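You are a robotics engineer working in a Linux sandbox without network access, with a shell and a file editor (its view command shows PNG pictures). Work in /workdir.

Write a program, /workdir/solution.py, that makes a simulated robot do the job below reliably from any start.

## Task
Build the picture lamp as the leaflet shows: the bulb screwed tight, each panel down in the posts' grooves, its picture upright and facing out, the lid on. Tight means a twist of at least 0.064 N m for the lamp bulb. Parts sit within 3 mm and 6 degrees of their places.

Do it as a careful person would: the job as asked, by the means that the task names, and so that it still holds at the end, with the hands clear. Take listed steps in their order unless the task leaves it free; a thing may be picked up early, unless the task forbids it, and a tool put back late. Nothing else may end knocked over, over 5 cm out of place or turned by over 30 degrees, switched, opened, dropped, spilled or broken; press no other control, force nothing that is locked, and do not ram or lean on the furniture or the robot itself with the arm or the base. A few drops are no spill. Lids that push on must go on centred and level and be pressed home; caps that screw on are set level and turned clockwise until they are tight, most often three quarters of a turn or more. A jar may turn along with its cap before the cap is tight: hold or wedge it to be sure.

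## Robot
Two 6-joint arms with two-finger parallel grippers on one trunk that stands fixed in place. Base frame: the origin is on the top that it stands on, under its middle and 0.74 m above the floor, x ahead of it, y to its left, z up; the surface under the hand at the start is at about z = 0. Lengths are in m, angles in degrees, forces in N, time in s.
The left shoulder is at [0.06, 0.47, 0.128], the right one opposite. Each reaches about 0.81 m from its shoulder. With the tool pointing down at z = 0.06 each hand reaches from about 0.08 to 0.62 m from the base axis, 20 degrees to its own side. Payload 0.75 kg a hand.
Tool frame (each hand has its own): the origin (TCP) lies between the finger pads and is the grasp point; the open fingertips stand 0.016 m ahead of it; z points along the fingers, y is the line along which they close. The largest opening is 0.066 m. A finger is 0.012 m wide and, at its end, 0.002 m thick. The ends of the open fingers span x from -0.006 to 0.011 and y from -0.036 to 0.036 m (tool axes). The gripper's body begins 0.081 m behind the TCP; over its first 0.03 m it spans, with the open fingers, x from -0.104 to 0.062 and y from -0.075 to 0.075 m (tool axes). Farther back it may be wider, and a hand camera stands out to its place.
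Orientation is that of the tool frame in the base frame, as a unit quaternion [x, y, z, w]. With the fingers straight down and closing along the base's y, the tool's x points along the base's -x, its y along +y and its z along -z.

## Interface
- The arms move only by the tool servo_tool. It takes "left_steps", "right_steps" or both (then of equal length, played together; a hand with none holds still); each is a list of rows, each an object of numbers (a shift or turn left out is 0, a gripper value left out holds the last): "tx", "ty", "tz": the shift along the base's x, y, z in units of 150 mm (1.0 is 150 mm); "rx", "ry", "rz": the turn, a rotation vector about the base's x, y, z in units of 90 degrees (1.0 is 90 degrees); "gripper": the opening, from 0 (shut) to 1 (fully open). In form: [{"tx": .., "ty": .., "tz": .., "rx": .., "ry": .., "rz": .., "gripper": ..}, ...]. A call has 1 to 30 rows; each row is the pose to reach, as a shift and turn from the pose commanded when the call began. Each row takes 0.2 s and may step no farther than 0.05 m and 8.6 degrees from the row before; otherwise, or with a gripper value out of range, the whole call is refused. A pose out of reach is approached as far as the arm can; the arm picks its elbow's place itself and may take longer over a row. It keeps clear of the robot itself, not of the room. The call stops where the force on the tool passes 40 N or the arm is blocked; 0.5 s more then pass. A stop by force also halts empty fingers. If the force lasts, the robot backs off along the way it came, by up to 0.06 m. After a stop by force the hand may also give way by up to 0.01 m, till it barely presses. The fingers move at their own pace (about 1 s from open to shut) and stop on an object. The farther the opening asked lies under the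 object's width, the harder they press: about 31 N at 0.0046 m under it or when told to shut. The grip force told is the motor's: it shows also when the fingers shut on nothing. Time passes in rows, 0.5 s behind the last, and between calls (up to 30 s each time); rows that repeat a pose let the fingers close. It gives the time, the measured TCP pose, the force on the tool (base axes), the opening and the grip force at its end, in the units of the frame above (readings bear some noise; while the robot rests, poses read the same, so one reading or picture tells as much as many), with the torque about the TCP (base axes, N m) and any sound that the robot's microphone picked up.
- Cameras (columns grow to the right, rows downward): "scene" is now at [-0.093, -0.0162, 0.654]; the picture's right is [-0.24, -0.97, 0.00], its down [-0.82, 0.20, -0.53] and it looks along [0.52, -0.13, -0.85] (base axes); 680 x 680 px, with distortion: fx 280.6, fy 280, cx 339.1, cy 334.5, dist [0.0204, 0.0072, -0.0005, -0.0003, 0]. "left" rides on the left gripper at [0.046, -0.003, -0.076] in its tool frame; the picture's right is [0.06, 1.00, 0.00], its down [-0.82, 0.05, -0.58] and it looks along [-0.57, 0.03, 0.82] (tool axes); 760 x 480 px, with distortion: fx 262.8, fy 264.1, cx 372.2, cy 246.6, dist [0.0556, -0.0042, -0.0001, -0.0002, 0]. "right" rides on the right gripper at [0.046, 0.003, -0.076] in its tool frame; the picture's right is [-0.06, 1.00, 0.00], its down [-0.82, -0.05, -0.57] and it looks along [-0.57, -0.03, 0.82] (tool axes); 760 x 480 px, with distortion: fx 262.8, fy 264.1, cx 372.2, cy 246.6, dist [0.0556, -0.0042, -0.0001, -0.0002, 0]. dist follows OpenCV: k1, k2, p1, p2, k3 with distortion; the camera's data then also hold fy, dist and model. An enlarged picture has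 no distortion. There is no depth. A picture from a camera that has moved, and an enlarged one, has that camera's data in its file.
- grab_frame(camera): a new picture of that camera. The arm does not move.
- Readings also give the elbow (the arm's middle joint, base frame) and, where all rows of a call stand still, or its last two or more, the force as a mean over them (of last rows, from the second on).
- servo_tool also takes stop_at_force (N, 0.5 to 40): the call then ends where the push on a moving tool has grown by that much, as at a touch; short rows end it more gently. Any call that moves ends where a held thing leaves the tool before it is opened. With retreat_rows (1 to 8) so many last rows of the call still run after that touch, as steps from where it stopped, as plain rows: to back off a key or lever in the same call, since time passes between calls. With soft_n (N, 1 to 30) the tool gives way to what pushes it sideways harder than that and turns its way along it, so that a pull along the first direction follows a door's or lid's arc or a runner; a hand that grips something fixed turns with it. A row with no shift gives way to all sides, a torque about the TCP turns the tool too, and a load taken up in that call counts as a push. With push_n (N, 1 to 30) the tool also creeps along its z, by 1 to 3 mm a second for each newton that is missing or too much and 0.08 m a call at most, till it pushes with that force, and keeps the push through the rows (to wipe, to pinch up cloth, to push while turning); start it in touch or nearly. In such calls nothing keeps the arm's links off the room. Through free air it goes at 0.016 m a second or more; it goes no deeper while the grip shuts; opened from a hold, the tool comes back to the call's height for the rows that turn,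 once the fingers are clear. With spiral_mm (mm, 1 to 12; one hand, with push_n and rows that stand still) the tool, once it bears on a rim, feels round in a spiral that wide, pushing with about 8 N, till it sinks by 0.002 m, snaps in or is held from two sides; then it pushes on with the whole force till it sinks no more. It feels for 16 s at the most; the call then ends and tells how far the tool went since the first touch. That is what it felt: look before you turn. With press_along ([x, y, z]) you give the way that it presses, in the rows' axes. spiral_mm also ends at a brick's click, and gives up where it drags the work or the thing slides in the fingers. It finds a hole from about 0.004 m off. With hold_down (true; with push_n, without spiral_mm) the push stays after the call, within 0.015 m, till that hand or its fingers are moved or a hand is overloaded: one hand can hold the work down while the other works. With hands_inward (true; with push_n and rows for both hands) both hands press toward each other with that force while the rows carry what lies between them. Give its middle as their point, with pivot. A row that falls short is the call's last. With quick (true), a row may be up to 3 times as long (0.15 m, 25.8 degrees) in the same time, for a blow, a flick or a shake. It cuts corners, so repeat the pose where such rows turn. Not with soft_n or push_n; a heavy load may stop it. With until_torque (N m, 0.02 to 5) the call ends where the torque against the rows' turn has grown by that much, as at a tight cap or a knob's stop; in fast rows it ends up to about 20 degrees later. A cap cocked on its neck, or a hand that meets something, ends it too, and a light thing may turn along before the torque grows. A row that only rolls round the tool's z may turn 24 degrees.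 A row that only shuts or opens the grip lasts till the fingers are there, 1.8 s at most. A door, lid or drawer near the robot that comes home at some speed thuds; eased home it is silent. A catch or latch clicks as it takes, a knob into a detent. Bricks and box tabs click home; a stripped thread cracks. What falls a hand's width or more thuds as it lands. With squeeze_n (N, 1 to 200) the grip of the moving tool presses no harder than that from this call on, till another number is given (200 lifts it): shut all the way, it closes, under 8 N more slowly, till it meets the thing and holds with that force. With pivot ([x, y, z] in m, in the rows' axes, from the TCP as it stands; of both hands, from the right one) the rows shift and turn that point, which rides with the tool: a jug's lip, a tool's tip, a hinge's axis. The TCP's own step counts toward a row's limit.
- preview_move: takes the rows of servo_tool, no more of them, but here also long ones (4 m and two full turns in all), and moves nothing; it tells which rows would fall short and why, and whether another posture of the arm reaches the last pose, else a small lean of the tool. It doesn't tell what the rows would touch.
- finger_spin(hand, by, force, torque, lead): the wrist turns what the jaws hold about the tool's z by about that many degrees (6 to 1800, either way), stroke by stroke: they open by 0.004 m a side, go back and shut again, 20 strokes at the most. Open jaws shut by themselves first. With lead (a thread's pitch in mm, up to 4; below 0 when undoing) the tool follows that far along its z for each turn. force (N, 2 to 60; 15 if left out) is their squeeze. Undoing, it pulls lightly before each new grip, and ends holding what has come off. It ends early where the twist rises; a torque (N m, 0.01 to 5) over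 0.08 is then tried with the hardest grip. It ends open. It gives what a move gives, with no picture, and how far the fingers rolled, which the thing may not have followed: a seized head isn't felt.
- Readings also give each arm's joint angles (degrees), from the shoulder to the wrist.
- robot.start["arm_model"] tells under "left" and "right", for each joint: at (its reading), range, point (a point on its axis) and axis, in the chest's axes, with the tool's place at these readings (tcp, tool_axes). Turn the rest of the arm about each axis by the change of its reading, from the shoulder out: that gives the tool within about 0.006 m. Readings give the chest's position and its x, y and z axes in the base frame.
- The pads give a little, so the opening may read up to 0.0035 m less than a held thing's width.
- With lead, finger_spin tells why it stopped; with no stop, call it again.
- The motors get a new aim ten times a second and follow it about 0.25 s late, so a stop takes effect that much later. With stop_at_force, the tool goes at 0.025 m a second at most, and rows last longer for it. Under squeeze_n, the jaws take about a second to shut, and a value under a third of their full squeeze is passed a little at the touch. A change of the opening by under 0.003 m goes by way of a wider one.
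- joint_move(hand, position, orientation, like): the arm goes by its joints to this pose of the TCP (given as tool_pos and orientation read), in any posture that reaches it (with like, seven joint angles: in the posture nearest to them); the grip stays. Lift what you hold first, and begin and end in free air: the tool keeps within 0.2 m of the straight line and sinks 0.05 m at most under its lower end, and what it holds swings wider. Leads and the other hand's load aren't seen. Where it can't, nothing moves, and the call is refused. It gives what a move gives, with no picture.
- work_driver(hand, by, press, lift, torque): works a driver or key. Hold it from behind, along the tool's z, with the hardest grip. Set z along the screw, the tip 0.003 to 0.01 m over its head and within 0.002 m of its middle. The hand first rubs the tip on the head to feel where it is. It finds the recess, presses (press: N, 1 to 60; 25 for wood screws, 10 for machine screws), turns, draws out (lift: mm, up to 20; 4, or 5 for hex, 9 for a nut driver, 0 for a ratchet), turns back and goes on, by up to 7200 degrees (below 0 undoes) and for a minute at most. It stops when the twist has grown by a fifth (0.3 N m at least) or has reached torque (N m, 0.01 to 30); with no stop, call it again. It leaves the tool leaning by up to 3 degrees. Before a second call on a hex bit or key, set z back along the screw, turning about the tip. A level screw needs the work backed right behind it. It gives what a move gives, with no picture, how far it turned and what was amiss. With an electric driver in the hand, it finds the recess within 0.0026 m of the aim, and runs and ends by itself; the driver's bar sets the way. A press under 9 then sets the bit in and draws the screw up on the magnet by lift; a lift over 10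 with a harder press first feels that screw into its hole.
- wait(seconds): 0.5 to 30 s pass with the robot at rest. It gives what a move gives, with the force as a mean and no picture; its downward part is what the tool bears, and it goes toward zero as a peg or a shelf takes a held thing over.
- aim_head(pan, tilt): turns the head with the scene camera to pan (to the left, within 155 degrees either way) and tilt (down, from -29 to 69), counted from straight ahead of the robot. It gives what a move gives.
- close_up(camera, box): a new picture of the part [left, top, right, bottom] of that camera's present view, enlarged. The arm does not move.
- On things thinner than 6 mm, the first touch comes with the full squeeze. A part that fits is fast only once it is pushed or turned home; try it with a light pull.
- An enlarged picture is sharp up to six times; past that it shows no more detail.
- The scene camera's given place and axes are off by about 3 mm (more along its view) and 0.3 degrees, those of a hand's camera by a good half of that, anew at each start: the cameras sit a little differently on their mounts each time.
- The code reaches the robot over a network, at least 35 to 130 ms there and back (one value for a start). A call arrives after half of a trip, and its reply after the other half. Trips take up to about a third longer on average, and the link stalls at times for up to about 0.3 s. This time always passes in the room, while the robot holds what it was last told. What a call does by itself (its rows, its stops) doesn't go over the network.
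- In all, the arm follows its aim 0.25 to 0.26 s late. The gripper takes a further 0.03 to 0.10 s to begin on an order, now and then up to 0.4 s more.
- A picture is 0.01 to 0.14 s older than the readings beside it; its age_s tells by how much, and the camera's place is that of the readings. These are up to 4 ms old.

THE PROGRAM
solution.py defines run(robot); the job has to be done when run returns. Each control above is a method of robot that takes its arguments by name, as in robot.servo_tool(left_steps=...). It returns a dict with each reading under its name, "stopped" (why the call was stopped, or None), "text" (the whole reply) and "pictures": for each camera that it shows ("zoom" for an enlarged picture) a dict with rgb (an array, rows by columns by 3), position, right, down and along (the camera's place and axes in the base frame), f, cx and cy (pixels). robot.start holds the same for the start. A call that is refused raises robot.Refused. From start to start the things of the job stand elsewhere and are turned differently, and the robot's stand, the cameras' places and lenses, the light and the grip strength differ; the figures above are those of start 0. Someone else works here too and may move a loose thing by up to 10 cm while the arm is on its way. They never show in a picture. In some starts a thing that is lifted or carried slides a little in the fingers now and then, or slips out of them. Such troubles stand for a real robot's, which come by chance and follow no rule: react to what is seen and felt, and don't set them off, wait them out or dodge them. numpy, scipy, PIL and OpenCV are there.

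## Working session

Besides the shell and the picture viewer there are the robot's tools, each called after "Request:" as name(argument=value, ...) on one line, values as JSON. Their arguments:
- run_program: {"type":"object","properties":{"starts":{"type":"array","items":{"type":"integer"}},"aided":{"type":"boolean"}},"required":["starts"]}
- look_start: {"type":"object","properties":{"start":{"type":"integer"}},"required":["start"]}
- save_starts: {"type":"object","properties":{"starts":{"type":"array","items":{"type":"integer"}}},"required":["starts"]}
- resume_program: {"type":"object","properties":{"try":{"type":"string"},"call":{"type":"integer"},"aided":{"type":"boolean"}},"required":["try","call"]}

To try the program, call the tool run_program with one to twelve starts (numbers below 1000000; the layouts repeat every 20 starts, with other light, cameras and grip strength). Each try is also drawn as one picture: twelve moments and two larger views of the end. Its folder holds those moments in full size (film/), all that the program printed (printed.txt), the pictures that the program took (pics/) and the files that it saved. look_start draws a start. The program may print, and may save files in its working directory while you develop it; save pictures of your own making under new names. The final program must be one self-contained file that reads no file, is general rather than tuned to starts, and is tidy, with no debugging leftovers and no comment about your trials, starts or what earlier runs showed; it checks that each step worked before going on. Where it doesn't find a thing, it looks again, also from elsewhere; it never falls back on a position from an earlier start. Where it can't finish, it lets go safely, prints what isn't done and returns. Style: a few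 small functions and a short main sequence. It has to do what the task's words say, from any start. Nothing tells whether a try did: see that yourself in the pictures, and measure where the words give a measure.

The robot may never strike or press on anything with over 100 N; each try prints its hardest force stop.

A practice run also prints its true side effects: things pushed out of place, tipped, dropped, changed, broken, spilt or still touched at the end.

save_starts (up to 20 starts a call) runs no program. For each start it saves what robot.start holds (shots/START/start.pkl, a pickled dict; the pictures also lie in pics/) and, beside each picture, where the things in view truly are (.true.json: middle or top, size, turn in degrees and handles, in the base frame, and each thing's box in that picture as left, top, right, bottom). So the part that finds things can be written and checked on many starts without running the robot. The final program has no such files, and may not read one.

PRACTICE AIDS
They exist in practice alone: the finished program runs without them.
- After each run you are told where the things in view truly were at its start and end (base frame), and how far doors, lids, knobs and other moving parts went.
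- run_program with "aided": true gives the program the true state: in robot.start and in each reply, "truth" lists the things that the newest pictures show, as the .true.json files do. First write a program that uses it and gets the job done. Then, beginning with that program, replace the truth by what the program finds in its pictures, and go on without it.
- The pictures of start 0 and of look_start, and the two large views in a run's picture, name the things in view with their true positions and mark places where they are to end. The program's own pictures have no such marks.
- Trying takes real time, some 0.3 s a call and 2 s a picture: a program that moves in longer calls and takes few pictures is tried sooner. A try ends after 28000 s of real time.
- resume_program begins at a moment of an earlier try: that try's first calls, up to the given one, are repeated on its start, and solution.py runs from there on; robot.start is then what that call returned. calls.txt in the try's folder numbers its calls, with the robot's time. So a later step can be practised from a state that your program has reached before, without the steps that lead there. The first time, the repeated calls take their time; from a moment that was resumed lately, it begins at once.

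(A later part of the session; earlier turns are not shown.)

View /workdir/runs/002_start1/pics/000_scene.png

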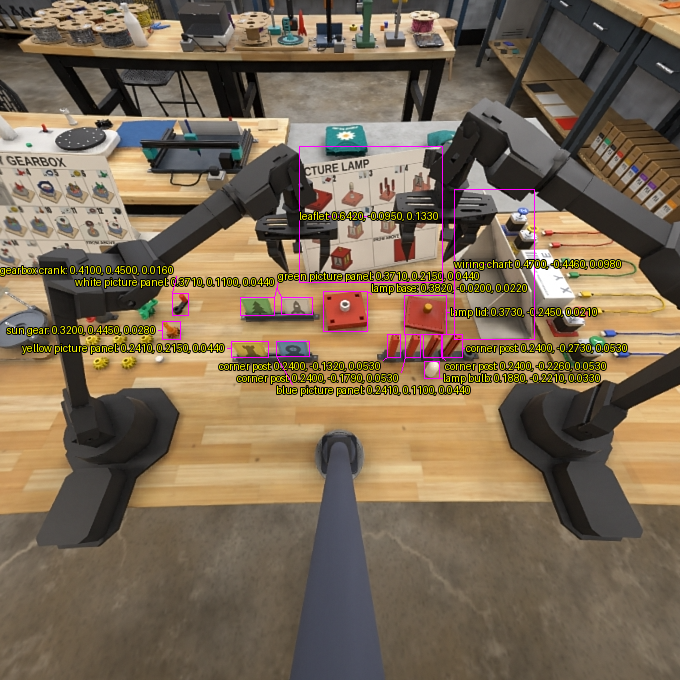

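```bash
cd /workdir; cat > tab.py <<'E'
import json,pickle,glob
for s in range(20):
    th={}
    for c in ['scene','left','right']:
        for t in json.load(open(f'shots/{s}/pics/000_{c}.true.json'))['things']:
            th[(t['name'],tuple(t['centre']))]=t
    d=pickle.load(open(f'shots/{s}/start.pkl','rb'))
    print('---',s,d['left_tool_pos'],d['right_tool_pos'],d['head pan, tilt'],d['chest position'],d['pictures']['scene']['position'], d['pictures']['scene']['f'],d['pictures']['left']['f'],d['pictures']['right']['f'])
    for (n,c),t in sorted(th.items()):
        if n in('sun gear','gearbox crank','shaft cap'): continue
        print('   ',n,c,t['size'],t['yaw'],t['tilt'],{k:v for k,v in t.items() if k not in('name','centre','size','yaw','tilt','box','foot_top_z')})
E
python3 tab.py
```

```text
--- 0 [0.3528, 0.0351, 0.2185] [0.327, -0.3123, 0.2729] [-13.6, 57.9] [-0.0, -0.0, 0.1278] [-0.093  -0.0162  0.654 ] 280.6 262.8 262.8
    blue picture panel (0.241, 0.06, 0.044) [0.071, 0.003, 0.082] -90.0 2 {}
    corner post (0.24, -0.323, 0.053) [0.016, 0.016, 0.096] -90.0 0 {}
    corner post (0.24, -0.276, 0.053) [0.016, 0.016, 0.096] 0.0 0 {}
    corner post (0.24, -0.229, 0.053) [0.016, 0.016, 0.096] 90.0 0 {}
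    corner post (0.24, -0.182, 0.053) [0.016, 0.016, 0.096] 90.0 0 {}
    green picture panel (0.371, 0.165, 0.044) [0.071, 0.003, 0.082] -90.0 2 {}
    lamp base (0.173, -0.069, 0.022) [0.108, 0.108, 0.044] 137.0 0 {}
    lamp bulb (0.333, -0.193, 0.033) [0.025, 0.024, 0.065] -163.0 0 {}
    lamp lid (0.367, -0.341, 0.021) [0.106, 0.106, 0.042] -120.0 0 {}
    leaflet (0.554, -0.013, 0.133) [0.42, 0.193, 0.265] -86.0 0 {}
    white picture panel (0.371, 0.06, 0.044) [0.071, 0.003, 0.082] -90.0 2 {}
    wiring chart (0.47, -0.496, 0.098) [0.36, 0.133, 0.196] 0.0 0 {}
    yellow picture panel (0.241, 0.165, 0.044) [0.071, 0.003, 0.082] -90.0 2 {}
--- 1 [0.3482, 0.0657, 0.2185] [0.3098, -0.1727, 0.2913] [-0.6, 58.4] [-0.0001, -0.0001, 0.1282] [-0.0916 -0.0007  0.6534] 282.3 262.8 262.8
    blue picture panel (0.241, 0.11, 0.044) [0.071, 0.003, 0.082] -90.0 2 {}
    corner post (0.24, -0.273, 0.053) [0.016, 0.016, 0.096] -90.0 0 {}
    corner post (0.24, -0.226, 0.053) [0.016, 0.016, 0.096] 0.0 0 {}
    corner post (0.24, -0.179, 0.053) [0.016, 0.016, 0.096] 90.0 0 {}
    corner post (0.24, -0.132, 0.053) [0.016, 0.016, 0.096] 90.0 0 {}
    green picture panel (0.371, 0.215, 0.044) [0.071, 0.003, 0.082] -90.0 2 {}
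    lamp base (0.382, -0.02, 0.022) [0.108, 0.108, 0.044] -83.0 0 {}
    lamp bulb (0.188, -0.221, 0.033) [0.025, 0.024, 0.065] 29.0 0 {}
    lamp lid (0.373, -0.245, 0.021) [0.106, 0.106, 0.042] -14.0 0 {}
    leaflet (0.642, -0.095, 0.133) [0.42, 0.193, 0.265] -77.0 0 {}
    white picture panel (0.371, 0.11, 0.044) [0.071, 0.003, 0.082] -90.0 2 {}
    wiring chart (0.47, -0.446, 0.098) [0.36, 0.133, 0.196] 0.0 0 {}
    yellow picture panel (0.241, 0.215, 0.044) [0.071, 0.003, 0.082] -90.0 2 {}
--- 2 [0.3484, 0.066, 0.2401] [0.3917, -0.2597, 0.2212] [-11.0, 61.4] [-0.0001, -0.0002, 0.1281] [-0.0961 -0.0124  0.65  ] 301.1 262.8 262.8
    blue picture panel (0.241, 0.11, 0.044) [0.071, 0.003, 0.082] -90.0 2 {}
    corner post (0.24, -0.273, 0.053) [0.016, 0.016, 0.096] -90.0 0 {}
    corner post (0.24, -0.226, 0.053) [0.016, 0.016, 0.096] 0.0 0 {}
    corner post (0.24, -0.179, 0.053) [0.016, 0.016, 0.096] 90.0 0 {}
    corner post (0.24, -0.132, 0.053) [0.016, 0.016, 0.096] 90.0 0 {}
    green picture panel (0.371, 0.215, 0.044) [0.071, 0.003, 0.082] -90.0 2 {}
    lamp base (0.257, -0.011, 0.022) [0.108, 0.108, 0.044] 103.0 0 {}
    lamp bulb (0.104, -0.277, 0.033) [0.025, 0.024, 0.065] 84.0 0 {}
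    lamp lid (0.412, -0.197, 0.021) [0.106, 0.106, 0.042] 88.0 0 {}
    leaflet (0.602, -0.062, 0.133) [0.42, 0.193, 0.265] -92.0 0 {}
    white picture panel (0.371, 0.11, 0.044) [0.071, 0.003, 0.082] -90.0 2 {}
    wiring chart (0.47, -0.446, 0.098) [0.36, 0.133, 0.196] 0.0 0 {}
    yellow picture panel (0.241, 0.215, 0.044) [0.071, 0.003, 0.082] -90.0 2 {}
--- 3 [0.3411, 0.0948, 0.2197] [0.3185, -0.1553, 0.2208] [1.6, 56.9] [-0.0, 0.0001, 0.1279] [-0.0899  0.0019  0.6553] 255.8 262.8 262.8
    blue picture panel (0.191, 0.11, 0.044) [0.071, 0.003, 0.082] -90.0 2 {}
    corner post (0.19, -0.273, 0.053) [0.016, 0.016, 0.096] -90.0 0 {}
    corner post (0.19, -0.226, 0.053) [0.016, 0.016, 0.096] 0.0 0 {}
    corner post (0.19, -0.179, 0.053) [0.016, 0.016, 0.096] 90.0 0 {}
    corner post (0.19, -0.132, 0.053) [0.016, 0.016, 0.096] 90.0 0 {}
    green picture panel (0.321, 0.215, 0.044) [0.071, 0.003, 0.082] -90.0 2 {}
    lamp base (0.21, -0.015, 0.023) [0.108, 0.108, 0.044] 150.0 1 {}
    lamp bulb (0.351, -0.032, 0.033) [0.025, 0.024, 0.065] 31.0 0 {}
    lamp lid (0.332, -0.213, 0.021) [0.106, 0.106, 0.042] -133.0 0 {}
    leaflet (0.581, -0.001, 0.133) [0.42, 0.193, 0.265] -91.0 0 {}
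    white picture panel (0.321, 0.11, 0.044) [0.071, 0.003, 0.082] -90.0 2 {}
    wiring chart (0.42, -0.446, 0.098) [0.36, 0.133, 0.196] 0.0 0 {}
    yellow picture panel (0.191, 0.215, 0.044) [0.071, 0.003, 0.082] -90.0 2 {}
--- 4 [0.3417, 0.0935, 0.2192] [0.2935, -0.1979, 0.2939] [-1.5, 49.3] [-0.0, -0.0001, 0.1281] [-0.0824 -0.002   0.6651] 303.7 262.8 262.8
    blue picture panel (0.241, 0.11, 0.044) [0.071, 0.003, 0.082] -90.0 2 {}
    corner post (0.24, -0.273, 0.053) [0.016, 0.016, 0.096] -90.0 0 {}
    corner post (0.24, -0.226, 0.053) [0.016, 0.016, 0.096] 0.0 0 {}
    corner post (0.24, -0.179, 0.053) [0.016, 0.016, 0.096] 90.0 0 {}
    corner post (0.24, -0.132, 0.053) [0.016, 0.016, 0.096] 90.0 0 {}
    green picture panel (0.371, 0.215, 0.044) [0.071, 0.003, 0.082] -90.0 2 {}
    lamp base (0.273, -0.019, 0.022) [0.108, 0.108, 0.044] 177.0 0 {}
    lamp bulb (0.492, -0.265, 0.033) [0.025, 0.024, 0.065] 110.0 0 {}
    lamp lid (0.399, -0.183, 0.021) [0.106, 0.106, 0.042] -91.0 0 {}
    leaflet (0.642, 0.038, 0.133) [0.42, 0.193, 0.265] -78.0 0 {}
    white picture panel (0.371, 0.11, 0.044) [0.071, 0.003, 0.082] -90.0 2 {}
    wiring chart (0.47, -0.446, 0.098) [0.36, 0.133, 0.196] 0.0 0 {}
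    yellow picture panel (0.241, 0.215, 0.044) [0.071, 0.003, 0.082] -90.0 2 {}
--- 5 [0.3966, 0.4709, 0.2822] [0.3235, -0.3833, 0.2873] [-8.5, 57.5] [0.0001, -0.0001, 0.1281] [-0.0913 -0.0102  0.6545] 350.5 262.8 262.8
    blue picture panel (0.241, 0.06, 0.044) [0.071, 0.003, 0.082] -90.0 2 {}
    corner post (0.24, -0.323, 0.053) [0.016, 0.016, 0.096] -90.0 0 {}
    corner post (0.24, -0.276, 0.053) [0.016, 0.016, 0.096] 0.0 0 {}
    corner post (0.24, -0.229, 0.053) [0.016, 0.016, 0.096] 90.0 0 {}
    corner post (0.24, -0.182, 0.053) [0.016, 0.016, 0.096] 90.0 0 {}
    green picture panel (0.371, 0.165, 0.044) [0.071, 0.003, 0.082] -90.0 2 {}
    lamp base (0.246, -0.073, 0.022) [0.108, 0.108, 0.044] 162.0 0 {}
    lamp bulb (0.288, -0.389, 0.033) [0.025, 0.024, 0.065] -160.0 0 {}
    lamp lid (0.405, -0.283, 0.021) [0.106, 0.106, 0.042] 162.0 0 {}
    middle carrier (0.383, 0.482, 0.02) [0.068, 0.061, 0.04] -70.0 0 {}
    output carrier (0.368, 0.6, 0.03) [0.068, 0.061, 0.047] -90.0 0 {}
    thumb nut (0.475, 0.495, 0.009) [0.026, 0.026, 0.017] 0.0 0 {}
    white picture panel (0.371, 0.06, 0.044) [0.071, 0.003, 0.082] -90.0 2 {}
    yellow picture panel (0.241, 0.165, 0.044) [0.071, 0.003, 0.082] -90.0 2 {}
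--- 6 [0.3586, 0.4124, 0.2694] [0.3958, -0.4695, 0.2051] [20.9, 63.5] [-0.0001, -0.0001, 0.1281] [-0.1016  0.0222  0.6476] 326.7 262.8 262.8
    blue picture panel (0.241, 0.31, 0.044) [0.071, 0.003, 0.082] -90.0 2 {}
    corner post (0.24, -0.073, 0.053) [0.016, 0.016, 0.096] -90.0 0 {}
    corner post (0.24, -0.026, 0.053) [0.016, 0.016, 0.096] 0.0 0 {}
    corner post (0.24, 0.021, 0.053) [0.016, 0.016, 0.096] 90.0 0 {}
    corner post (0.24, 0.068, 0.053) [0.016, 0.016, 0.096] 90.0 0 {}
    green picture panel (0.371, 0.415, 0.044) [0.071, 0.003, 0.082] -90.0 2 {}
    lamp base (0.07, 0.17, 0.022) [0.108, 0.108, 0.044] -117.0 0 {}
    lamp bulb (0.362, -0.096, 0.033) [0.025, 0.024, 0.065] -101.0 0 {}
    lamp lid (0.364, 0.072, 0.021) [0.106, 0.106, 0.042] 150.0 0 {}
    leaflet (0.601, 0.168, 0.133) [0.42, 0.193, 0.265] -87.0 0 {}
    white picture panel (0.371, 0.31, 0.044) [0.071, 0.003, 0.082] -90.0 2 {}
    wiring chart (0.47, -0.246, 0.098) [0.36, 0.133, 0.196] 0.0 0 {}
    yellow picture panel (0.241, 0.415, 0.044) [0.071, 0.003, 0.082] -90.0 2 {}
--- 7 [0.3506, 0.0532, 0.2191] [0.3676, -0.3379, 0.2213] [-14.4, 57.7] [0.0, 0.0001, 0.1279] [-0.0929 -0.0172  0.6543] 260.6 262.8 262.8
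    blue picture panel (0.241, 0.06, 0.044) [0.071, 0.003, 0.082] -90.0 2 {}
    corner post (0.24, -0.323, 0.053) [0.016, 0.016, 0.096] -90.0 0 {}
    corner post (0.24, -0.276, 0.053) [0.016, 0.016, 0.096] 0.0 0 {}
    corner post (0.24, -0.229, 0.053) [0.016, 0.016, 0.096] 90.0 0 {}
    corner post (0.24, -0.182, 0.053) [0.016, 0.016, 0.096] 90.0 0 {}
    green picture panel (0.371, 0.165, 0.044) [0.071, 0.003, 0.082] -90.0 2 {}
    lamp base (0.338, -0.069, 0.022) [0.108, 0.108, 0.044] 163.0 0 {}
    lamp bulb (0.324, -0.237, 0.033) [0.025, 0.024, 0.065] 136.0 0 {}
    lamp lid (0.096, -0.238, 0.021) [0.106, 0.106, 0.042] -71.0 0 {}
    leaflet (0.543, -0.019, 0.133) [0.42, 0.193, 0.265] -87.0 0 {}
    white picture panel (0.371, 0.06, 0.044) [0.071, 0.003, 0.082] -90.0 2 {}
    wiring chart (0.47, -0.496, 0.098) [0.36, 0.133, 0.196] 0.0 0 {}
    yellow picture panel (0.241, 0.165, 0.044) [0.071, 0.003, 0.082] -90.0 2 {}
--- 8 [0.3207, 0.1511, 0.2201] [0.3363, -0.1122, 0.2488] [8.1, 63.9] [0.0002, -0.0001, 0.1281] [-0.0985  0.0088  0.6472] 301.9 262.8 262.8
    blue picture panel (0.241, 0.16, 0.044) [0.071, 0.003, 0.082] -90.0 2 {}
    corner post (0.24, -0.223, 0.053) [0.016, 0.016, 0.096] -90.0 0 {}
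    corner post (0.24, -0.176, 0.053) [0.016, 0.016, 0.096] 0.0 0 {}
    corner post (0.24, -0.129, 0.053) [0.016, 0.016, 0.096] 90.0 0 {}
    corner post (0.24, -0.082, 0.053) [0.016, 0.016, 0.096] 90.0 0 {}
    green picture panel (0.371, 0.265, 0.044) [0.071, 0.003, 0.082] -90.0 2 {}
    lamp base (0.382, 0.006, 0.022) [0.108, 0.108, 0.044] 58.0 0 {}
    lamp bulb (0.325, -0.222, 0.033) [0.025, 0.024, 0.065] 14.0 0 {}
    lamp lid (0.109, -0.108, 0.021) [0.106, 0.106, 0.042] -71.0 0 {}
    leaflet (0.601, 0.018, 0.133) [0.42, 0.193, 0.265] -97.0 0 {}
    white picture panel (0.371, 0.16, 0.044) [0.071, 0.003, 0.082] -90.0 2 {}
    wiring chart (0.47, -0.396, 0.098) [0.36, 0.133, 0.196] 0.0 0 {}
    yellow picture panel (0.241, 0.265, 0.044) [0.071, 0.003, 0.082] -90.0 2 {}
--- 9 [0.3429, 0.0887, 0.2191] [0.3678, -0.1994, 0.221] [5.7, 65.5] [0.0001, -0.0001, 0.128] [-0.1001  0.006   0.6455] 272.6 262.8 262.8
    blue picture panel (0.241, 0.16, 0.044) [0.071, 0.003, 0.082] -90.0 2 {}
    corner post (0.24, -0.223, 0.053) [0.016, 0.016, 0.096] -90.0 0 {}
    corner post (0.24, -0.176, 0.053) [0.016, 0.016, 0.096] 0.0 0 {}
    corner post (0.24, -0.129, 0.053) [0.016, 0.016, 0.096] 90.0 0 {}
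    corner post (0.24, -0.082, 0.053) [0.016, 0.016, 0.096] 90.0 0 {}
    green picture panel (0.371, 0.265, 0.044) [0.071, 0.003, 0.082] -90.0 2 {}
    lamp base (0.332, -0.059, 0.022) [0.108, 0.108, 0.044] 97.0 0 {}
    lamp bulb (0.092, -0.225, 0.033) [0.025, 0.024, 0.065] -33.0 0 {}
    lamp lid (0.376, -0.207, 0.021) [0.106, 0.106, 0.042] -154.0 0 {}
    leaflet (0.57, -0.066, 0.133) [0.42, 0.193, 0.265] -88.0 0 {}
    white picture panel (0.371, 0.16, 0.044) [0.071, 0.003, 0.082] -90.0 2 {}
    wiring chart (0.47, -0.396, 0.098) [0.36, 0.133, 0.196] 0.0 0 {}
    yellow picture panel (0.241, 0.265, 0.044) [0.071, 0.003, 0.082] -90.0 2 {}
--- 10 [0.3527, 0.0368, 0.2181] [0.2971, -0.1938, 0.2656] [-4.4, 64.7] [-0.0, -0.0, 0.128] [-0.0991 -0.0047  0.6463] 319.7 262.8 262.8
    blue picture panel (0.241, 0.11, 0.044) [0.071, 0.003, 0.082] -90.0 2 {}
    corner post (0.24, -0.273, 0.053) [0.016, 0.016, 0.096] -90.0 0 {}
    corner post (0.24, -0.226, 0.053) [0.016, 0.016, 0.096] 0.0 0 {}
    corner post (0.24, -0.179, 0.053) [0.016, 0.016, 0.096] 90.0 0 {}
    corner post (0.24, -0.132, 0.053) [0.016, 0.016, 0.096] 90.0 0 {}
    green picture panel (0.371, 0.215, 0.044) [0.071, 0.003, 0.082] -90.0 2 {}
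    lamp base (0.136, -0.011, 0.022) [0.108, 0.108, 0.044] 81.0 0 {}
    lamp bulb (0.324, -0.311, 0.033) [0.025, 0.024, 0.065] 71.0 0 {}
    lamp lid (0.346, -0.111, 0.021) [0.106, 0.106, 0.042] -98.0 0 {}
    leaflet (0.638, -0.064, 0.133) [0.42, 0.193, 0.265] -81.0 0 {}
    white picture panel (0.371, 0.11, 0.044) [0.071, 0.003, 0.082] -90.0 2 {}
    wiring chart (0.47, -0.446, 0.098) [0.36, 0.133, 0.196] 0.0 0 {}
    yellow picture panel (0.241, 0.215, 0.044) [0.071, 0.003, 0.082] -90.0 2 {}
--- 11 [0.3475, 0.0708, 0.219] [0.2937, -0.1981, 0.2966] [-9.7, 62.1] [-0.0, 0.0, 0.128] [-0.0967 -0.0108  0.6492] 258.0 262.8 262.8
    blue picture panel (0.241, 0.11, 0.044) [0.071, 0.003, 0.082] -90.0 2 {}
    corner post (0.24, -0.273, 0.053) [0.016, 0.016, 0.096] -90.0 0 {}
    corner post (0.24, -0.226, 0.053) [0.016, 0.016, 0.096] 0.0 0 {}
    corner post (0.24, -0.179, 0.053) [0.016, 0.016, 0.096] 90.0 0 {}
    corner post (0.24, -0.132, 0.053) [0.016, 0.016, 0.096] 90.0 0 {}
    green picture panel (0.371, 0.215, 0.044) [0.071, 0.003, 0.082] -90.0 2 {}
    lamp base (0.176, -0.029, 0.022) [0.108, 0.108, 0.044] 151.0 0 {}
    lamp bulb (0.109, -0.308, 0.033) [0.025, 0.024, 0.065] 118.0 0 {}
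    lamp lid (0.375, -0.148, 0.021) [0.106, 0.106, 0.042] -122.0 0 {}
    leaflet (0.629, 0.011, 0.133) [0.42, 0.193, 0.265] -93.0 0 {}
    white picture panel (0.371, 0.11, 0.044) [0.071, 0.003, 0.082] -90.0 2 {}
    wiring chart (0.47, -0.446, 0.098) [0.36, 0.133, 0.196] 0.0 0 {}
    yellow picture panel (0.241, 0.215, 0.044) [0.071, 0.003, 0.082] -90.0 2 {}
--- 12 [0.3486, 0.0646, 0.2184] [0.2756, -0.2233, 0.3022] [-14.8, 62.6] [-0.0001, 0.0001, 0.1282] [-0.0985 -0.0162  0.6486] 304.7 262.8 262.8
    blue picture panel (0.191, 0.06, 0.044) [0.071, 0.003, 0.082] -90.0 2 {}
    corner post (0.19, -0.323, 0.053) [0.016, 0.016, 0.096] -90.0 0 {}
    corner post (0.19, -0.276, 0.053) [0.016, 0.016, 0.096] 0.0 0 {}
    corner post (0.19, -0.229, 0.053) [0.016, 0.016, 0.096] 90.0 0 {}
    corner post (0.19, -0.182, 0.053) [0.016, 0.016, 0.096] 90.0 0 {}
    green picture panel (0.321, 0.165, 0.044) [0.071, 0.003, 0.082] -90.0 2 {}
    lamp base (0.316, -0.09, 0.022) [0.108, 0.108, 0.044] 6.0 0 {}
    lamp bulb (0.154, -0.098, 0.033) [0.025, 0.024, 0.065] -167.0 0 {}
    lamp lid (0.081, -0.222, 0.021) [0.106, 0.106, 0.042] -144.0 0 {}
    leaflet (0.545, -0.125, 0.133) [0.42, 0.193, 0.265] -96.0 0 {}
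    white picture panel (0.321, 0.06, 0.044) [0.071, 0.003, 0.082] -90.0 2 {}
    wiring chart (0.42, -0.496, 0.098) [0.36, 0.133, 0.196] 0.0 0 {}
    yellow picture panel (0.191, 0.165, 0.044) [0.071, 0.003, 0.082] -90.0 2 {}
--- 13 [0.3461, 0.0771, 0.2189] [0.3201, -0.152, 0.2203] [-6.3, 54.5] [-0.0, -0.0002, 0.1278] [-0.0878 -0.008   0.6583] 305.4 262.8 262.8
    blue picture panel (0.241, 0.11, 0.044) [0.071, 0.003, 0.082] -90.0 2 {}
    corner post (0.24, -0.273, 0.053) [0.016, 0.016, 0.096] -90.0 0 {}
    corner post (0.24, -0.226, 0.053) [0.016, 0.016, 0.096] 0.0 0 {}
    corner post (0.24, -0.179, 0.053) [0.016, 0.016, 0.096] 90.0 0 {}
    corner post (0.24, -0.132, 0.053) [0.016, 0.016, 0.096] 90.0 0 {}
    green picture panel (0.371, 0.215, 0.044) [0.071, 0.003, 0.082] -90.0 2 {}
    lamp base (0.179, -0.026, 0.022) [0.108, 0.108, 0.044] 105.0 0 {}
    lamp bulb (0.136, -0.146, 0.033) [0.025, 0.024, 0.065] 178.0 0 {}
    lamp lid (0.388, -0.16, 0.021) [0.106, 0.106, 0.042] 123.0 0 {}
    leaflet (0.611, 0.022, 0.133) [0.42, 0.193, 0.265] -90.0 0 {}
    white picture panel (0.371, 0.11, 0.044) [0.071, 0.003, 0.082] -90.0 2 {}
    wiring chart (0.47, -0.446, 0.098) [0.36, 0.133, 0.196] 0.0 0 {}
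    yellow picture panel (0.241, 0.215, 0.044) [0.071, 0.003, 0.082] -90.0 2 {}
--- 14 [0.3481, 0.0676, 0.2189] [0.338, -0.2463, 0.2421] [-10.1, 58.5] [0.0001, -0.0002, 0.1281] [-0.0927 -0.0121  0.6534] 283.9 262.8 262.8
    blue picture panel (0.241, 0.11, 0.044) [0.071, 0.003, 0.082] -90.0 2 {}
    corner post (0.24, -0.273, 0.053) [0.016, 0.016, 0.096] -90.0 0 {}
    corner post (0.24, -0.226, 0.053) [0.016, 0.016, 0.096] 0.0 0 {}
    corner post (0.24, -0.179, 0.053) [0.016, 0.016, 0.096] 90.0 0 {}
    corner post (0.24, -0.132, 0.053) [0.016, 0.016, 0.096] 90.0 0 {}
    green picture panel (0.371, 0.215, 0.044) [0.071, 0.003, 0.082] -90.0 2 {}
    lamp base (0.389, -0.085, 0.022) [0.108, 0.108, 0.044] 136.0 0 {}
    lamp bulb (0.174, -0.219, 0.033) [0.025, 0.024, 0.065] -95.0 0 {}
    lamp lid (0.373, -0.282, 0.021) [0.106, 0.106, 0.042] 153.0 0 {}
    leaflet (0.594, 0.053, 0.133) [0.42, 0.193, 0.265] -93.0 0 {}
    white picture panel (0.371, 0.11, 0.044) [0.071, 0.003, 0.082] -90.0 2 {}
    wiring chart (0.47, -0.446, 0.098) [0.36, 0.133, 0.196] 0.0 0 {}
    yellow picture panel (0.241, 0.215, 0.044) [0.071, 0.003, 0.082] -90.0 2 {}
--- 15 [0.3189, 0.1546, 0.2679] [0.3308, -0.1246, 0.2199] [9.9, 68.8] [-0.0, -0.0, 0.128] [-0.1049  0.0096  0.6422] 252.8 262.8 262.8
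    blue picture panel (0.241, 0.16, 0.044) [0.071, 0.003, 0.082] -90.0 2 {}
    corner post (0.24, -0.223, 0.053) [0.016, 0.016, 0.096] -90.0 0 {}
    corner post (0.24, -0.176, 0.053) [0.016, 0.016, 0.096] 0.0 0 {}
    corner post (0.24, -0.129, 0.053) [0.016, 0.016, 0.096] 90.0 0 {}
    corner post (0.24, -0.082, 0.053) [0.016, 0.016, 0.096] 90.0 0 {}
    green picture panel (0.371, 0.265, 0.044) [0.071, 0.003, 0.082] -90.0 2 {}
    lamp base (0.357, -0.087, 0.022) [0.108, 0.108, 0.044] 92.0 0 {}
    lamp bulb (0.159, -0.067, 0.033) [0.025, 0.024, 0.065] 29.0 0 {}
    lamp lid (0.449, -0.222, 0.021) [0.106, 0.106, 0.042] -77.0 0 {}
    leaflet (0.593, 0.152, 0.133) [0.42, 0.193, 0.265] -72.0 0 {}
    white picture panel (0.371, 0.16, 0.044) [0.071, 0.003, 0.082] -90.0 2 {}
    wiring chart (0.47, -0.396, 0.098) [0.36, 0.133, 0.196] 0.0 0 {}
    yellow picture panel (0.241, 0.265, 0.044) [0.071, 0.003, 0.082] -90.0 2 {}
--- 16 [0.3207, 0.3066, 0.2544] [0.2892, -0.0223, 0.2191] [14.2, 68.8] [0.0001, -0.0, 0.1281] [-0.1058  0.0137  0.6421] 270.4 262.8 262.8
    blue picture panel (0.241, 0.21, 0.044) [0.071, 0.003, 0.082] -90.0 2 {}
    corner post (0.24, -0.173, 0.053) [0.016, 0.016, 0.096] -90.0 0 {}
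    corner post (0.24, -0.126, 0.053) [0.016, 0.016, 0.096] 0.0 0 {}
    corner post (0.24, -0.079, 0.053) [0.016, 0.016, 0.096] 90.0 0 {}
    corner post (0.24, -0.032, 0.053) [0.016, 0.016, 0.096] 90.0 0 {}
    green picture panel (0.371, 0.315, 0.044) [0.071, 0.003, 0.082] -90.0 2 {}
    lamp base (0.07, 0.143, 0.022) [0.108, 0.108, 0.044] 116.0 0 {}
    lamp bulb (0.473, -0.042, 0.033) [0.025, 0.024, 0.065] -9.0 0 {}
    lamp lid (0.387, -0.187, 0.021) [0.106, 0.106, 0.042] -171.0 0 {}
    leaflet (0.626, 0.164, 0.133) [0.42, 0.193, 0.265] -87.0 0 {}
    planet gear (0.298, 0.609, 0.009) [0.034, 0.034, 0.018] -68.0 0 {}
    white picture panel (0.371, 0.21, 0.044) [0.071, 0.003, 0.082] -90.0 2 {}
    yellow picture panel (0.241, 0.315, 0.044) [0.071, 0.003, 0.082] -90.0 2 {}
--- 17 [0.3475, 0.0697, 0.2194] [0.2849, -0.211, 0.2836] [-2.2, 58.9] [0.0, 0.0003, 0.1279] [-0.0921 -0.0025  0.6529] 278.4 262.8 262.8
    blue picture panel (0.241, 0.11, 0.044) [0.071, 0.003, 0.082] -90.0 2 {}
    corner post (0.24, -0.273, 0.053) [0.016, 0.016, 0.096] -90.0 0 {}
    corner post (0.24, -0.226, 0.053) [0.016, 0.016, 0.096] 0.0 0 {}
    corner post (0.24, -0.179, 0.053) [0.016, 0.016, 0.096] 90.0 0 {}
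    corner post (0.24, -0.132, 0.053) [0.016, 0.016, 0.096] 90.0 0 {}
    green picture panel (0.371, 0.215, 0.044) [0.071, 0.003, 0.082] -90.0 2 {}
    lamp base (0.412, -0.035, 0.022) [0.108, 0.108, 0.044] 11.0 0 {}
    lamp bulb (0.422, -0.269, 0.033) [0.025, 0.024, 0.065] 43.0 0 {}
    lamp lid (0.343, -0.18, 0.021) [0.106, 0.106, 0.042] 180.0 0 {}
    leaflet (0.617, -0.029, 0.133) [0.42, 0.193, 0.265] -84.0 0 {}
    white picture panel (0.371, 0.11, 0.044) [0.071, 0.003, 0.082] -90.0 2 {}
    wiring chart (0.47, -0.446, 0.098) [0.36, 0.133, 0.196] 0.0 0 {}
    yellow picture panel (0.241, 0.215, 0.044) [0.071, 0.003, 0.082] -90.0 2 {}
--- 18 [0.3304, 0.1286, 0.2446] [0.33, -0.1285, 0.265] [6.2, 61.8] [0.0001, -0.0001, 0.1281] [-0.0958  0.007   0.6495] 345.0 262.8 262.8
    blue picture panel (0.241, 0.21, 0.044) [0.071, 0.003, 0.082] -90.0 2 {}
    corner post (0.24, -0.173, 0.053) [0.016, 0.016, 0.096] -90.0 0 {}
    corner post (0.24, -0.126, 0.053) [0.016, 0.016, 0.096] 0.0 0 {}
    corner post (0.24, -0.079, 0.053) [0.016, 0.016, 0.096] 90.0 0 {}
    corner post (0.24, -0.032, 0.053) [0.016, 0.016, 0.096] 90.0 0 {}
    green picture panel (0.371, 0.315, 0.044) [0.071, 0.003, 0.082] -90.0 2 {}
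    lamp base (0.382, -0.182, 0.022) [0.108, 0.108, 0.044] -74.0 0 {}
    lamp bulb (0.323, -0.01, 0.033) [0.025, 0.024, 0.065] -58.0 0 {}
    lamp lid (0.108, 0.109, 0.021) [0.106, 0.106, 0.042] 174.0 0 {}
    leaflet (0.533, 0.181, 0.133) [0.42, 0.193, 0.265] -84.0 0 {}
    white picture panel (0.371, 0.21, 0.044) [0.071, 0.003, 0.082] -90.0 2 {}
    wiring chart (0.47, -0.346, 0.098) [0.36, 0.133, 0.196] 0.0 0 {}
    yellow picture panel (0.241, 0.315, 0.044) [0.071, 0.003, 0.082] -90.0 2 {}
--- 19 [0.33, 0.1282, 0.2196] [0.3168, -0.159, 0.2539] [4.0, 60.5] [-0.0, -0.0, 0.1279] [-0.0941  0.0046  0.651 ] 304.2 262.8 262.8
    blue picture panel (0.241, 0.11, 0.044) [0.071, 0.003, 0.082] -90.0 2 {}
    corner post (0.24, -0.273, 0.053) [0.016, 0.016, 0.096] -90.0 0 {}
    corner post (0.24, -0.226, 0.053) [0.016, 0.016, 0.096] 0.0 0 {}
    corner post (0.24, -0.179, 0.053) [0.016, 0.016, 0.096] 90.0 0 {}
    corner post (0.24, -0.132, 0.053) [0.016, 0.016, 0.096] 90.0 0 {}
    green picture panel (0.371, 0.215, 0.044) [0.071, 0.003, 0.082] -90.0 2 {}
    lamp base (0.403, -0.042, 0.022) [0.108, 0.108, 0.044] -172.0 0 {}
    lamp bulb (0.209, -0.061, 0.033) [0.025, 0.024, 0.065] -113.0 0 {}
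    lamp lid (0.388, -0.242, 0.021) [0.106, 0.106, 0.042] 174.0 0 {}
    leaflet (0.606, -0.044, 0.133) [0.42, 0.193, 0.265] -91.0 0 {}
    white picture panel (0.371, 0.11, 0.044) [0.071, 0.003, 0.082] -90.0 2 {}
    wiring chart (0.47, -0.446, 0.098) [0.36, 0.133, 0.196] 0.0 0 {}
    yellow picture panel (0.241, 0.215, 0.044) [0.071, 0.003, 0.082] -90.0 2 {}
```

```bash
cd /workdir; cat > solution.py <<'E'
import numpy as np, pickle, os
def rows(d,n,g=1.0):
    return [dict(tx=d[0]*(i+1)/n/.15,ty=d[1]*(i+1)/n/.15,tz=d[2]*(i+1)/n/.15,gripper=g) for i in range(n)]
def run(robot):
    print(os.getcwd())
    print([a for a in dir(robot) if not a.startswith('_')])
    s=robot.start
    l=np.array(s['left_tool_pos']); r=np.array(s['right_tool_pos'])
    o=robot.servo_tool(left_steps=rows(np.array([.33,.42,.3])-l,14),right_steps=rows(np.array([.3,-.45,.32])-r,14))
    print(o['text']); print(o.keys(), o['pictures'].keys())
    o=robot.grab_frame(camera='scene')
    print(o['text']); print(o.keys())
    for box in ([295,135,455,295],[300,140,375,215],[370,140,445,215],[300,205,375,280],[370,205,445,280],[310,275,380,345],[235,285,320,370],[375,290,470,385]):
        o=robot.close_up(camera='scene',box=box)
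        print(o['text']); print({k:(v.shape if k=='rgb' else v) for k,v in o['pictures']['zoom'].items()})
    print(o.get('truth'))
E
```

```text
(no output)
```

Request:
run_program(starts=[1], aided=true)

```text
start 1: the program ran to its end; ended at 4 s after 10 calls; force stops 0; side effects: none; picture: runs/003_start1/film.png
truly, at the start (base frame, m): lamp base middle [0.382, -0.02, 0.022], turned -83.0 degrees; corner post middle [0.24, -0.132, 0.053], turned 90.0 degrees; corner post middle [0.24, -0.179, 0.053], turned 90.0 degrees; corner post middle [0.24, -0.226, 0.053], turned 0.0 degrees; corner post middle [0.24, -0.273, 0.053], turned -90.0 degrees; white picture panel middle [0.371, 0.11, 0.044], turned -90.0 degrees; yellow picture panel middle [0.241, 0.215, 0.044], turned -90.0 degrees; blue picture panel middle [0.241, 0.11, 0.044], turned -90.0 degrees; green picture panel middle [0.371, 0.215, 0.044], turned -90.0 degrees; lamp lid middle [0.373, -0.245, 0.021], turned -14.0 degrees; lamp bulb middle [0.188, -0.221, 0.033], turned 29.0 degrees; leaflet middle [0.642, -0.095, 0.133], turned -77.0 degrees; wiring chart middle [0.47, -0.446, 0.098], turned 0.0 degrees; sun gear middle [0.32, 0.445, 0.028], turned -90.0 degrees; gearbox crank middle [0.41, 0.45, 0.016], turned -20.0 degrees
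truly, at the end (base frame, m): lamp base middle [0.382, -0.02, 0.022], turned -83.0 degrees; corner post middle [0.24, -0.132, 0.053], turned 90.0 degrees; corner post middle [0.24, -0.179, 0.053], turned 90.0 degrees; corner post middle [0.24, -0.226, 0.053], turned 0.0 degrees; corner post middle [0.24, -0.273, 0.053], turned -90.0 degrees; white picture panel middle [0.371, 0.11, 0.044], turned -90.0 degrees; yellow picture panel middle [0.241, 0.215, 0.044], turned -90.0 degrees; blue picture panel middle [0.241, 0.11, 0.044], turned -90.0 degrees; green picture panel middle [0.371, 0.215, 0.044], turned -90.0 degrees; lamp lid middle [0.373, -0.245, 0.021], turned -14.0 degrees; lamp bulb middle [0.188, -0.221, 0.033], turned 29.0 degrees; sun gear middle [0.32, 0.445, 0.028], turned -90.0 degrees; gearbox crank middle [0.41, 0.45, 0.016], turned -20.0 degrees; wiring chart middle [0.47, -0.446, 0.098], turned 0.0 degrees; planet gear middle [0.298, 0.509, 0.009], turned -68.0 degrees; middle carrier middle [0.383, 0.532, 0.02], turned -70.0 degrees
[-0.011 , -0.9999,  0.    ]), 'down': array([-0.8521,  0.0093, -0.5233]), 'along': array([ 0.5233, -0.0057, -0.8521]), 'f': 2018.6, 'cx': -254.5, 'cy': 318.5, 'age_s': 0.031, 'rgb': (680, 680, 3)}
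[{'name': 'lamp base', 'centre': [0.382, -0.02, 0.022], 'size': [0.108, 0.108, 0.044], 'yaw': -83.0, 'tilt': 0, 'foot_top_z': [0.0, 0.044]}, {'name': 'corner post', 'centre': [0.24, -0.132, 0.053], 'size': [0.016, 0.016, 0.096], 'yaw': 90.0, 'tilt': 0, 'foot_top_z': [0.005, 0.101]}, {'name': 'corner post', 'centre': [0.24, -0.179, 0.053], 'size': [0.016, 0.016, 0.096], 'yaw': 90.0, 'tilt': 0, 'foot_top_z': [0.005, 0.101]}, {'name': 'corner post', 'centre': [0.24, -0.226, 0.053], 'size': [0.016, 0.016, 0.096], 'yaw': 0.0, 'tilt': 0, 'foot_top_z': [0.005, 0.101]}, {'name': 'corner post', 'centre': [0.24, -0.273, 0.053], 'size': [0.016, 0.016, 0.096], 'yaw': -90.0, 'tilt': 0, 'foot_top_z': [0.005, 0.101]}, {'name': 'white picture panel', 'centre': [0.371, 0.11, 0.044], 'size': [0.071, 0.003, 0.082], 'yaw': -90.0, 'tilt': 2, 'foot_top_z': [0.003, 0.085]}, {'name': 'yellow picture panel', 'centre': [0.241, 0.215, 0.044], 'size': [0.071, 0.003, 0.082], 'yaw': -90.0, 'tilt': 2, 'foot_top_z': [0.003, 0.085]}, {'name': 'blue picture panel', 'centre': [0.241, 0.11, 0.044], 'size': [0.071, 0.003, 0.082], 'yaw': -90.0, 'tilt': 2, 'foot_top_z': [0.003, 0.085]}, {'name': 'green picture panel', 'centre': [0.371, 0.215, 0.044], 'size': [0.071, 0.003, 0.082], 'yaw': -90.0, 'tilt': 2, 'foot_top_z': [0.003, 0.085]}, {'name': 'lamp lid', 'centre': [0.373, -0.245, 0.021], 'size': [0.106, 0.106, 0.042], 'yaw': -14.0, 'tilt': 0, 'foot_top_z': [0.0, 0.042]}, {'name': 'lamp bulb', 'centre': [0.188, -0.221, 0.033], 'size': [0.025, 0.024, 0.065], 'yaw': 29.0, 'tilt': 0, 'foot_top_z': [0.0, 0.065]}, {'name': 'sun gear', 'centre': [0.32, 0.445, 0.028], 'size': [0.034, 0.034, 0.056], 'yaw': -90.0, 'tilt': 0, 'foot_top_z': [0.0, 0.056]}, {'name': 'gearbox crank', 'centre': [0.41, 0.45, 0.016], 'size':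 [0.054, 0.022, 0.032], 'yaw': -20.0, 'tilt': 0, 'foot_top_z': [0.0, 0.032]}, {'name': 'wiring chart', 'centre': [0.47, -0.446, 0.098], 'size': [0.36, 0.133, 0.196], 'yaw': 0.0, 'tilt': 0, 'foot_top_z': [0.0, 0.196]}, {'name': 'planet gear', 'centre': [0.298, 0.509, 0.009], 'size': [0.034, 0.034, 0.018], 'yaw': -68.0, 'tilt': 0, 'foot_top_z': [0.0, 0.018]}, {'name': 'middle carrier', 'centre': [0.383, 0.532, 0.02], 'size': [0.068, 0.061, 0.04], 'yaw': -70.0, 'tilt': 0, 'foot_top_z': [0.0, 0.04]}]
```

```bash
cd /workdir; ls -R runs/003_start1; cat runs/003_start1/calls.txt; cut -c1-600 runs/003_start1/printed.txt
```

```text
runs/003_start1:
calls.txt
film
film.png
pics
printed.txt
solution.py

runs/003_start1/film:
00_0s.png
01_0s.png
02_0s.png
03_4s.png
04_4s.png
05_4s.png
06_4s.png
07_4s.png
08_4s.png
09_4s.png
10_4s.png
11_4s.png

runs/003_start1/pics:
000_left.json
000_left.png
000_right.json
000_right.png
000_scene.json
000_scene.png
002_scene.json
002_scene.png
003_zoom.json
003_zoom.png
004_zoom.json
004_zoom.png
005_zoom.json
005_zoom.png
006_zoom.json
006_zoom.png
007_zoom.json
007_zoom.png
008_zoom.json
008_zoom.png
009_zoom.json
009_zoom.png
010_zoom.json
010_zoom.png
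1 3.6 s servo_tool
2 3.6 s grab_frame
3 3.7 s close_up
4 3.7 s close_up
5 3.8 s close_up
6 3.9 s close_up
7 3.9 s close_up
8 4.0 s close_up
9 4.0 s close_up
10 4.1 s close_up
/workdir/runs/003_start1
['Refused', 'start']
clock: 3.6
left_tool_pos: [0.3336, 0.4197, 0.3044]
left_orientation: [0.001, 1.0, 0.001, -0.007]
left_force: [7.4, -2.9, 4.5]
left_torque: [0.02, -0.18, 0.04]
left_finger_gap: 0.0659
left_finger_force: 0.1
left_joint angles: [10.4, -13.2, 0.0, 89.6, 0.1, 104.4, 10.2]
left_elbow: [0.0477, 0.4727, 0.4367]
right_tool_pos: [0.3043, -0.45, 0.3216]
right_orientation: [0.0, 1.0, 0.002, -0.004]
right_force: [7.4, 1.2, 5.1]
right_torque: [-0.03, -0.31, -0.06]
right_finger_gap: 0.0661
right_finger_force: 0.1
right_joint angles: [4.5, -18.6, 0.0, 91.1, 0.2, 108.0, 4.5]
right_elbow: [0.0196, -0.4718, 0.4319]
left joints allow a turn about the tool's z of: [180.0, -160.0]
right joints allow a turn about the tool's z of: [170.0, -180.0]
chest position: [-0.0001, -0.0001, 0.1282]
chest axes: [[1.0, 0.0, 0.0], [0.0, 1.0, 0.0], [0.0, 0.0, 1.0]]
head pan, tilt: [-0.6, 58.4]
dict_keys(['stopped', 'text', 'clock', 'left_tool_pos', 'left_orientation', 'left_force', 'left_torque', 'left_finger_gap', 'left_finger_force', 'left_joint angles', 'left_elbow', 'right_tool_pos', 'right_orientation', 'right_force', 'right_torque', 'right_finger_gap', 'right_finger_force', 'right_joint angles', 'right_elbow', "left joints allow a turn about the tool's z of", "right joints allow a turn about the tool's z of", 'chest position', 'chest axes', 'head pan, tilt', 'truth', 'pictures']) dict_keys([])
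taken
dict_keys(['stopped', 'text', 'taken', 'truth', 'pictures'])
4.26 times; it has an f, cx and cy of its own
{'position': array([-0.0916, -0.0007,  0.6534]), 'right': array([-0.011 , -0.9999,  0.    ]), 'down': array([-0.8521,  0.0093, -0.5233]), 'along': array([ 0.5233, -0.0057, -0.8521]), 'f': 1203.0, 'cx': 187.8, 'cy': 844.4, 'age_s': 0.033, 'rgb': (680, 680, 3)}
9.11 times; it has an f, cx and cy of its own
{'position': array([-0.0916, -0.0007,  0.6534]), 'right': array([-0.011 , -0.9999,  0.    ]), 'down': array([-0.8521,  0.0093, -0.5233]), 'along': array([ 0.5233, -0.0057, -0.8521]), 'f': 2572.1, 'cx': 354.3, 'cy': 1760.1, 'age_s': 0.026, 'rgb': (680, 680, 3)}
9.11 times; it has an f, cx and cy of its own
{'position': array([-0.0916, -0.0007,  0.6534]), 'right': array([-0.011 , -0.9999,  0.    ]), 'down': array([-0.8521,  0.0093, -0.5233]), 'along': array([ 0.5233, -0.0057, -0.8521]), 'f': 2572.1, 'cx': -278.4, 'cy': 1758.8, 'age_s': 0.02, 'rgb': (680, 680, 3)}
9.07 times; it has an f, cx and cy of its own
{'position': array([-0.0916, -0.0007,  0.6534]), 'right': array([-0.011 , -0.9999,  0.    ]), 'down': array([-0.8521,  0.0093, -0.5233]), 'along': array([ 0.5233, -0.0057, -0.8521]), 'f': 2561.4, 'cx': 354.2, 'cy': 1173.1, 'age_s': 0.047, 'rgb': (680, 680, 3)}
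9.10 times; it has an f, cx and cy of its own
{'position': array([-0.0916, -0.0007,  0.6534]), 'right': array([-0.011 , -0.9999,  0.    ]), 'down': array([-0.8521,  0.0093, -0.5233]), 'along': array([ 0.5233, -0.0057, -0.8521]), 'f': 2569.5, 'cx': -280.3, 'cy': 1175.1, 'age_s': 0.04, 'rgb': (680, 680, 3)}
9.71 times; it has an f, cx and cy of its own
{'position': array([-0.0916, -0.0007,  0.6534]), 'right': array([-0.011 , -0.9999,  0.    ]), 'down': array([-0.8521,  0.0093, -0.5233]), 'along': array([ 0.5233, -0.0057, -0.8521]), 'f': 2739.8, 'cx': 283.0, 'cy': 577.5, 'age_s': 0.034, 'rgb': (680, 680, 3)}
7.99 times; it has an f, cx and cy of its own
{'position': array([-0.0916, -0.0007,  0.6534]), 'right': array([-0.011 , -0.9999,  0.    ]), 'down': array([-0.8521,  0.0093, -0.5233]), 'along': array([ 0.5233, -0.0057, -0.8521]), 'f': 2255.7, 'cx': 830.6, 'cy': 395.6, 'age_s': 0.027, 'rgb': (680, 680, 3)}
7.15 times; it has an f, cx and cy of its own
{'position': array([-0.0916, -0.0007,  0.6534]), 'right': array([-0.011 , -0.9999,  0.    ]), 'down': array([-0.8521,  0.0093, -0.5233]), 'along': array([ 0.5233, -0.0057, -0.8521]), 'f': 2018.6, 'cx': -254.5, 'cy': 318.5, 'age_s': 0.031, 'rgb': (680, 680, 3)}
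[{'name': 'lamp base', 'centre': [0.382, -0.02, 0.022], 'size': [0.108, 0.108, 0.044], 'yaw': -83.0, 'tilt': 0, 'foot_top_z': [0.0, 0.044]}, {'name': 'corner post', 'centre': [0.24, -0.132, 0.053], 'size': [0.016, 0.016, 0.096], 'yaw': 90.0, 'tilt': 0, 'foot_top_z': [0.005, 0.101]}, {'name': 'corner post', 'centre': [0.24, -0.179, 0.053], 'size': [0.016, 0.016, 0.096], 'yaw': 90.0, 'tilt': 0, 'foot_top_z': [0.005, 0.101]}, {'name': 'corner post', 'centre': [0.24, -0.226, 0.053], 'size': [0.016, 0.016, 0.096], 'yaw': 0.0, 'tilt': 0, 'foot_top_z': [0.005, 0.101]}, {'name': 'corner post', 'centre
```

View /workdir/runs/003_start1/film.png

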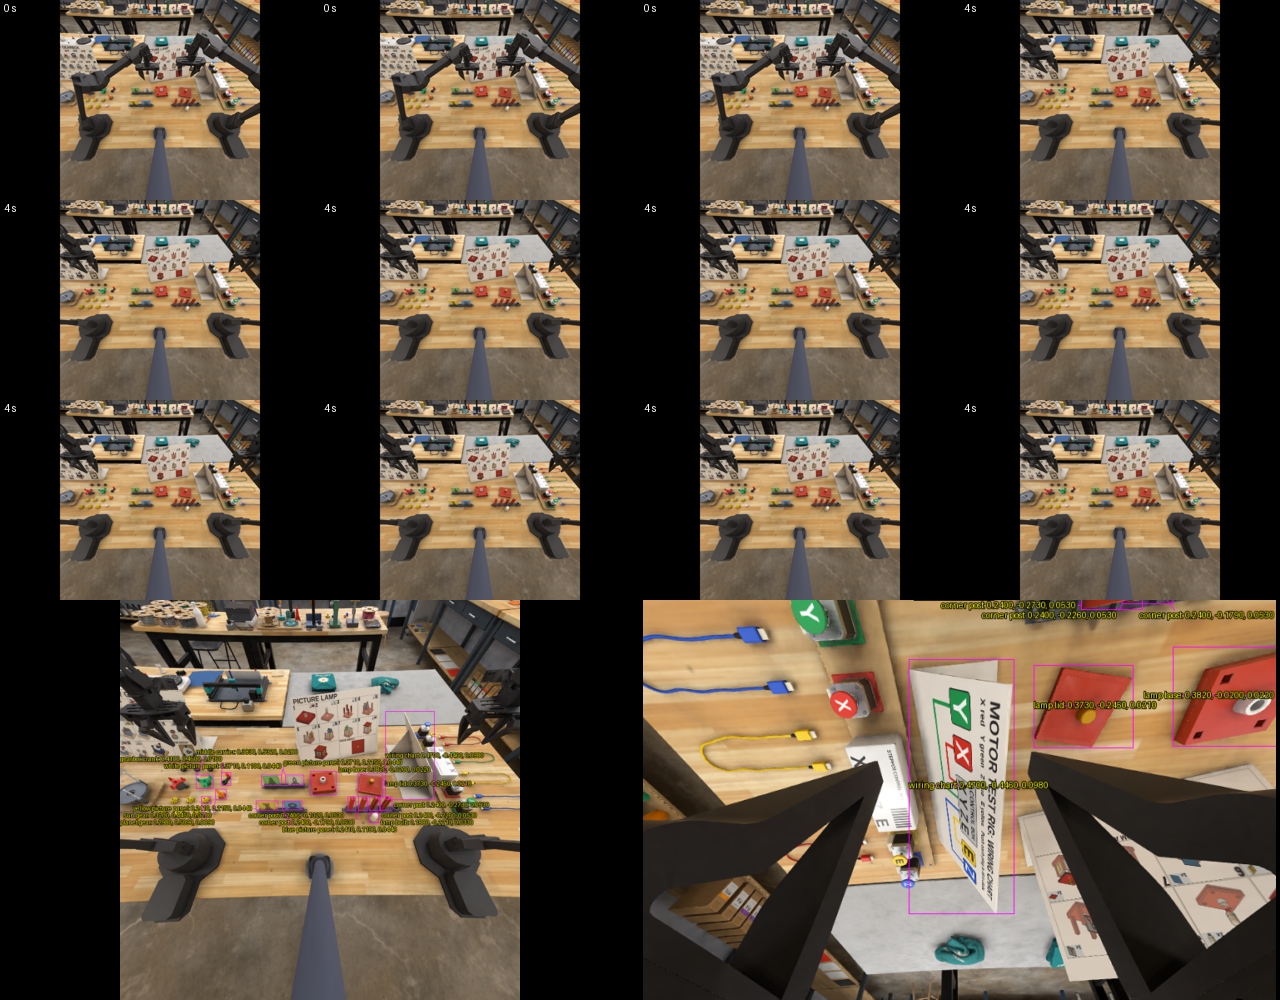

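View /workdir/runs/003_start1/pics/003_zoom.png

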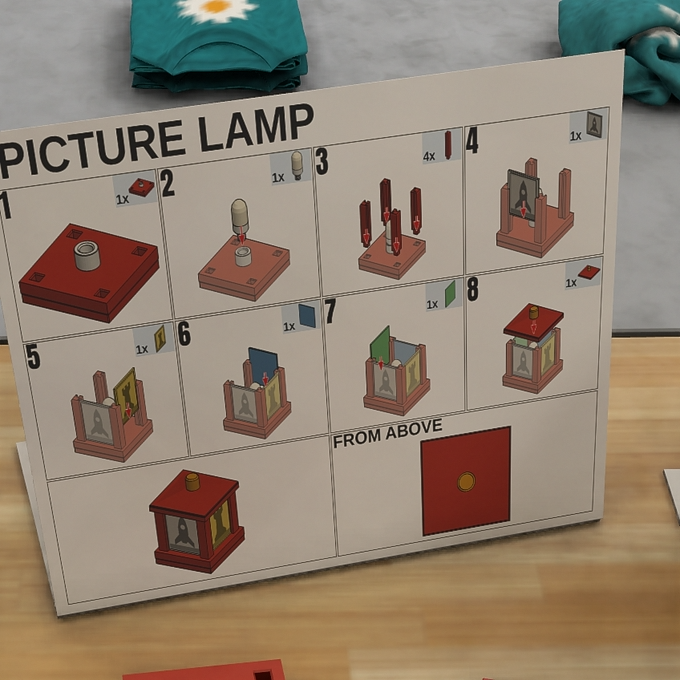

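```bash
cd /workdir; cat > mont.py <<'E'
import sys,cv2,numpy as np
def mont(ims,cols,out,scale=1.0):
    ims=[cv2.imread(i) if isinstance(i,str) else i for i in ims]
    if scale!=1: ims=[cv2.resize(i,None,fx=scale,fy=scale,interpolation=cv2.INTER_AREA if scale<1 else cv2.INTER_CUBIC) for i in ims]
    h=max(i.shape[0] for i in ims);w=max(i.shape[1] for i in ims)
    r=(len(ims)+cols-1)//cols
    M=np.zeros((r*h,cols*w,3),np.uint8)
    for k,i in enumerate(ims): M[k//cols*h:k//cols*h+i.shape[0],k%cols*w:k%cols*w+i.shape[1]]=i
    cv2.imwrite(out,M)
if __name__=='__main__':
    mont(sys.argv[4:],int(sys.argv[2]),sys.argv[1],float(sys.argv[3]))
E
mkdir -p v; P=runs/003_start1/pics; python3 mont.py v/a.png 2 1 $P/00[4-7]_zoom.png; python3 mont.py v/b.png 3 .9 $P/00[89]_zoom.png $P/010_zoom.png
```

```text
(no output)
```

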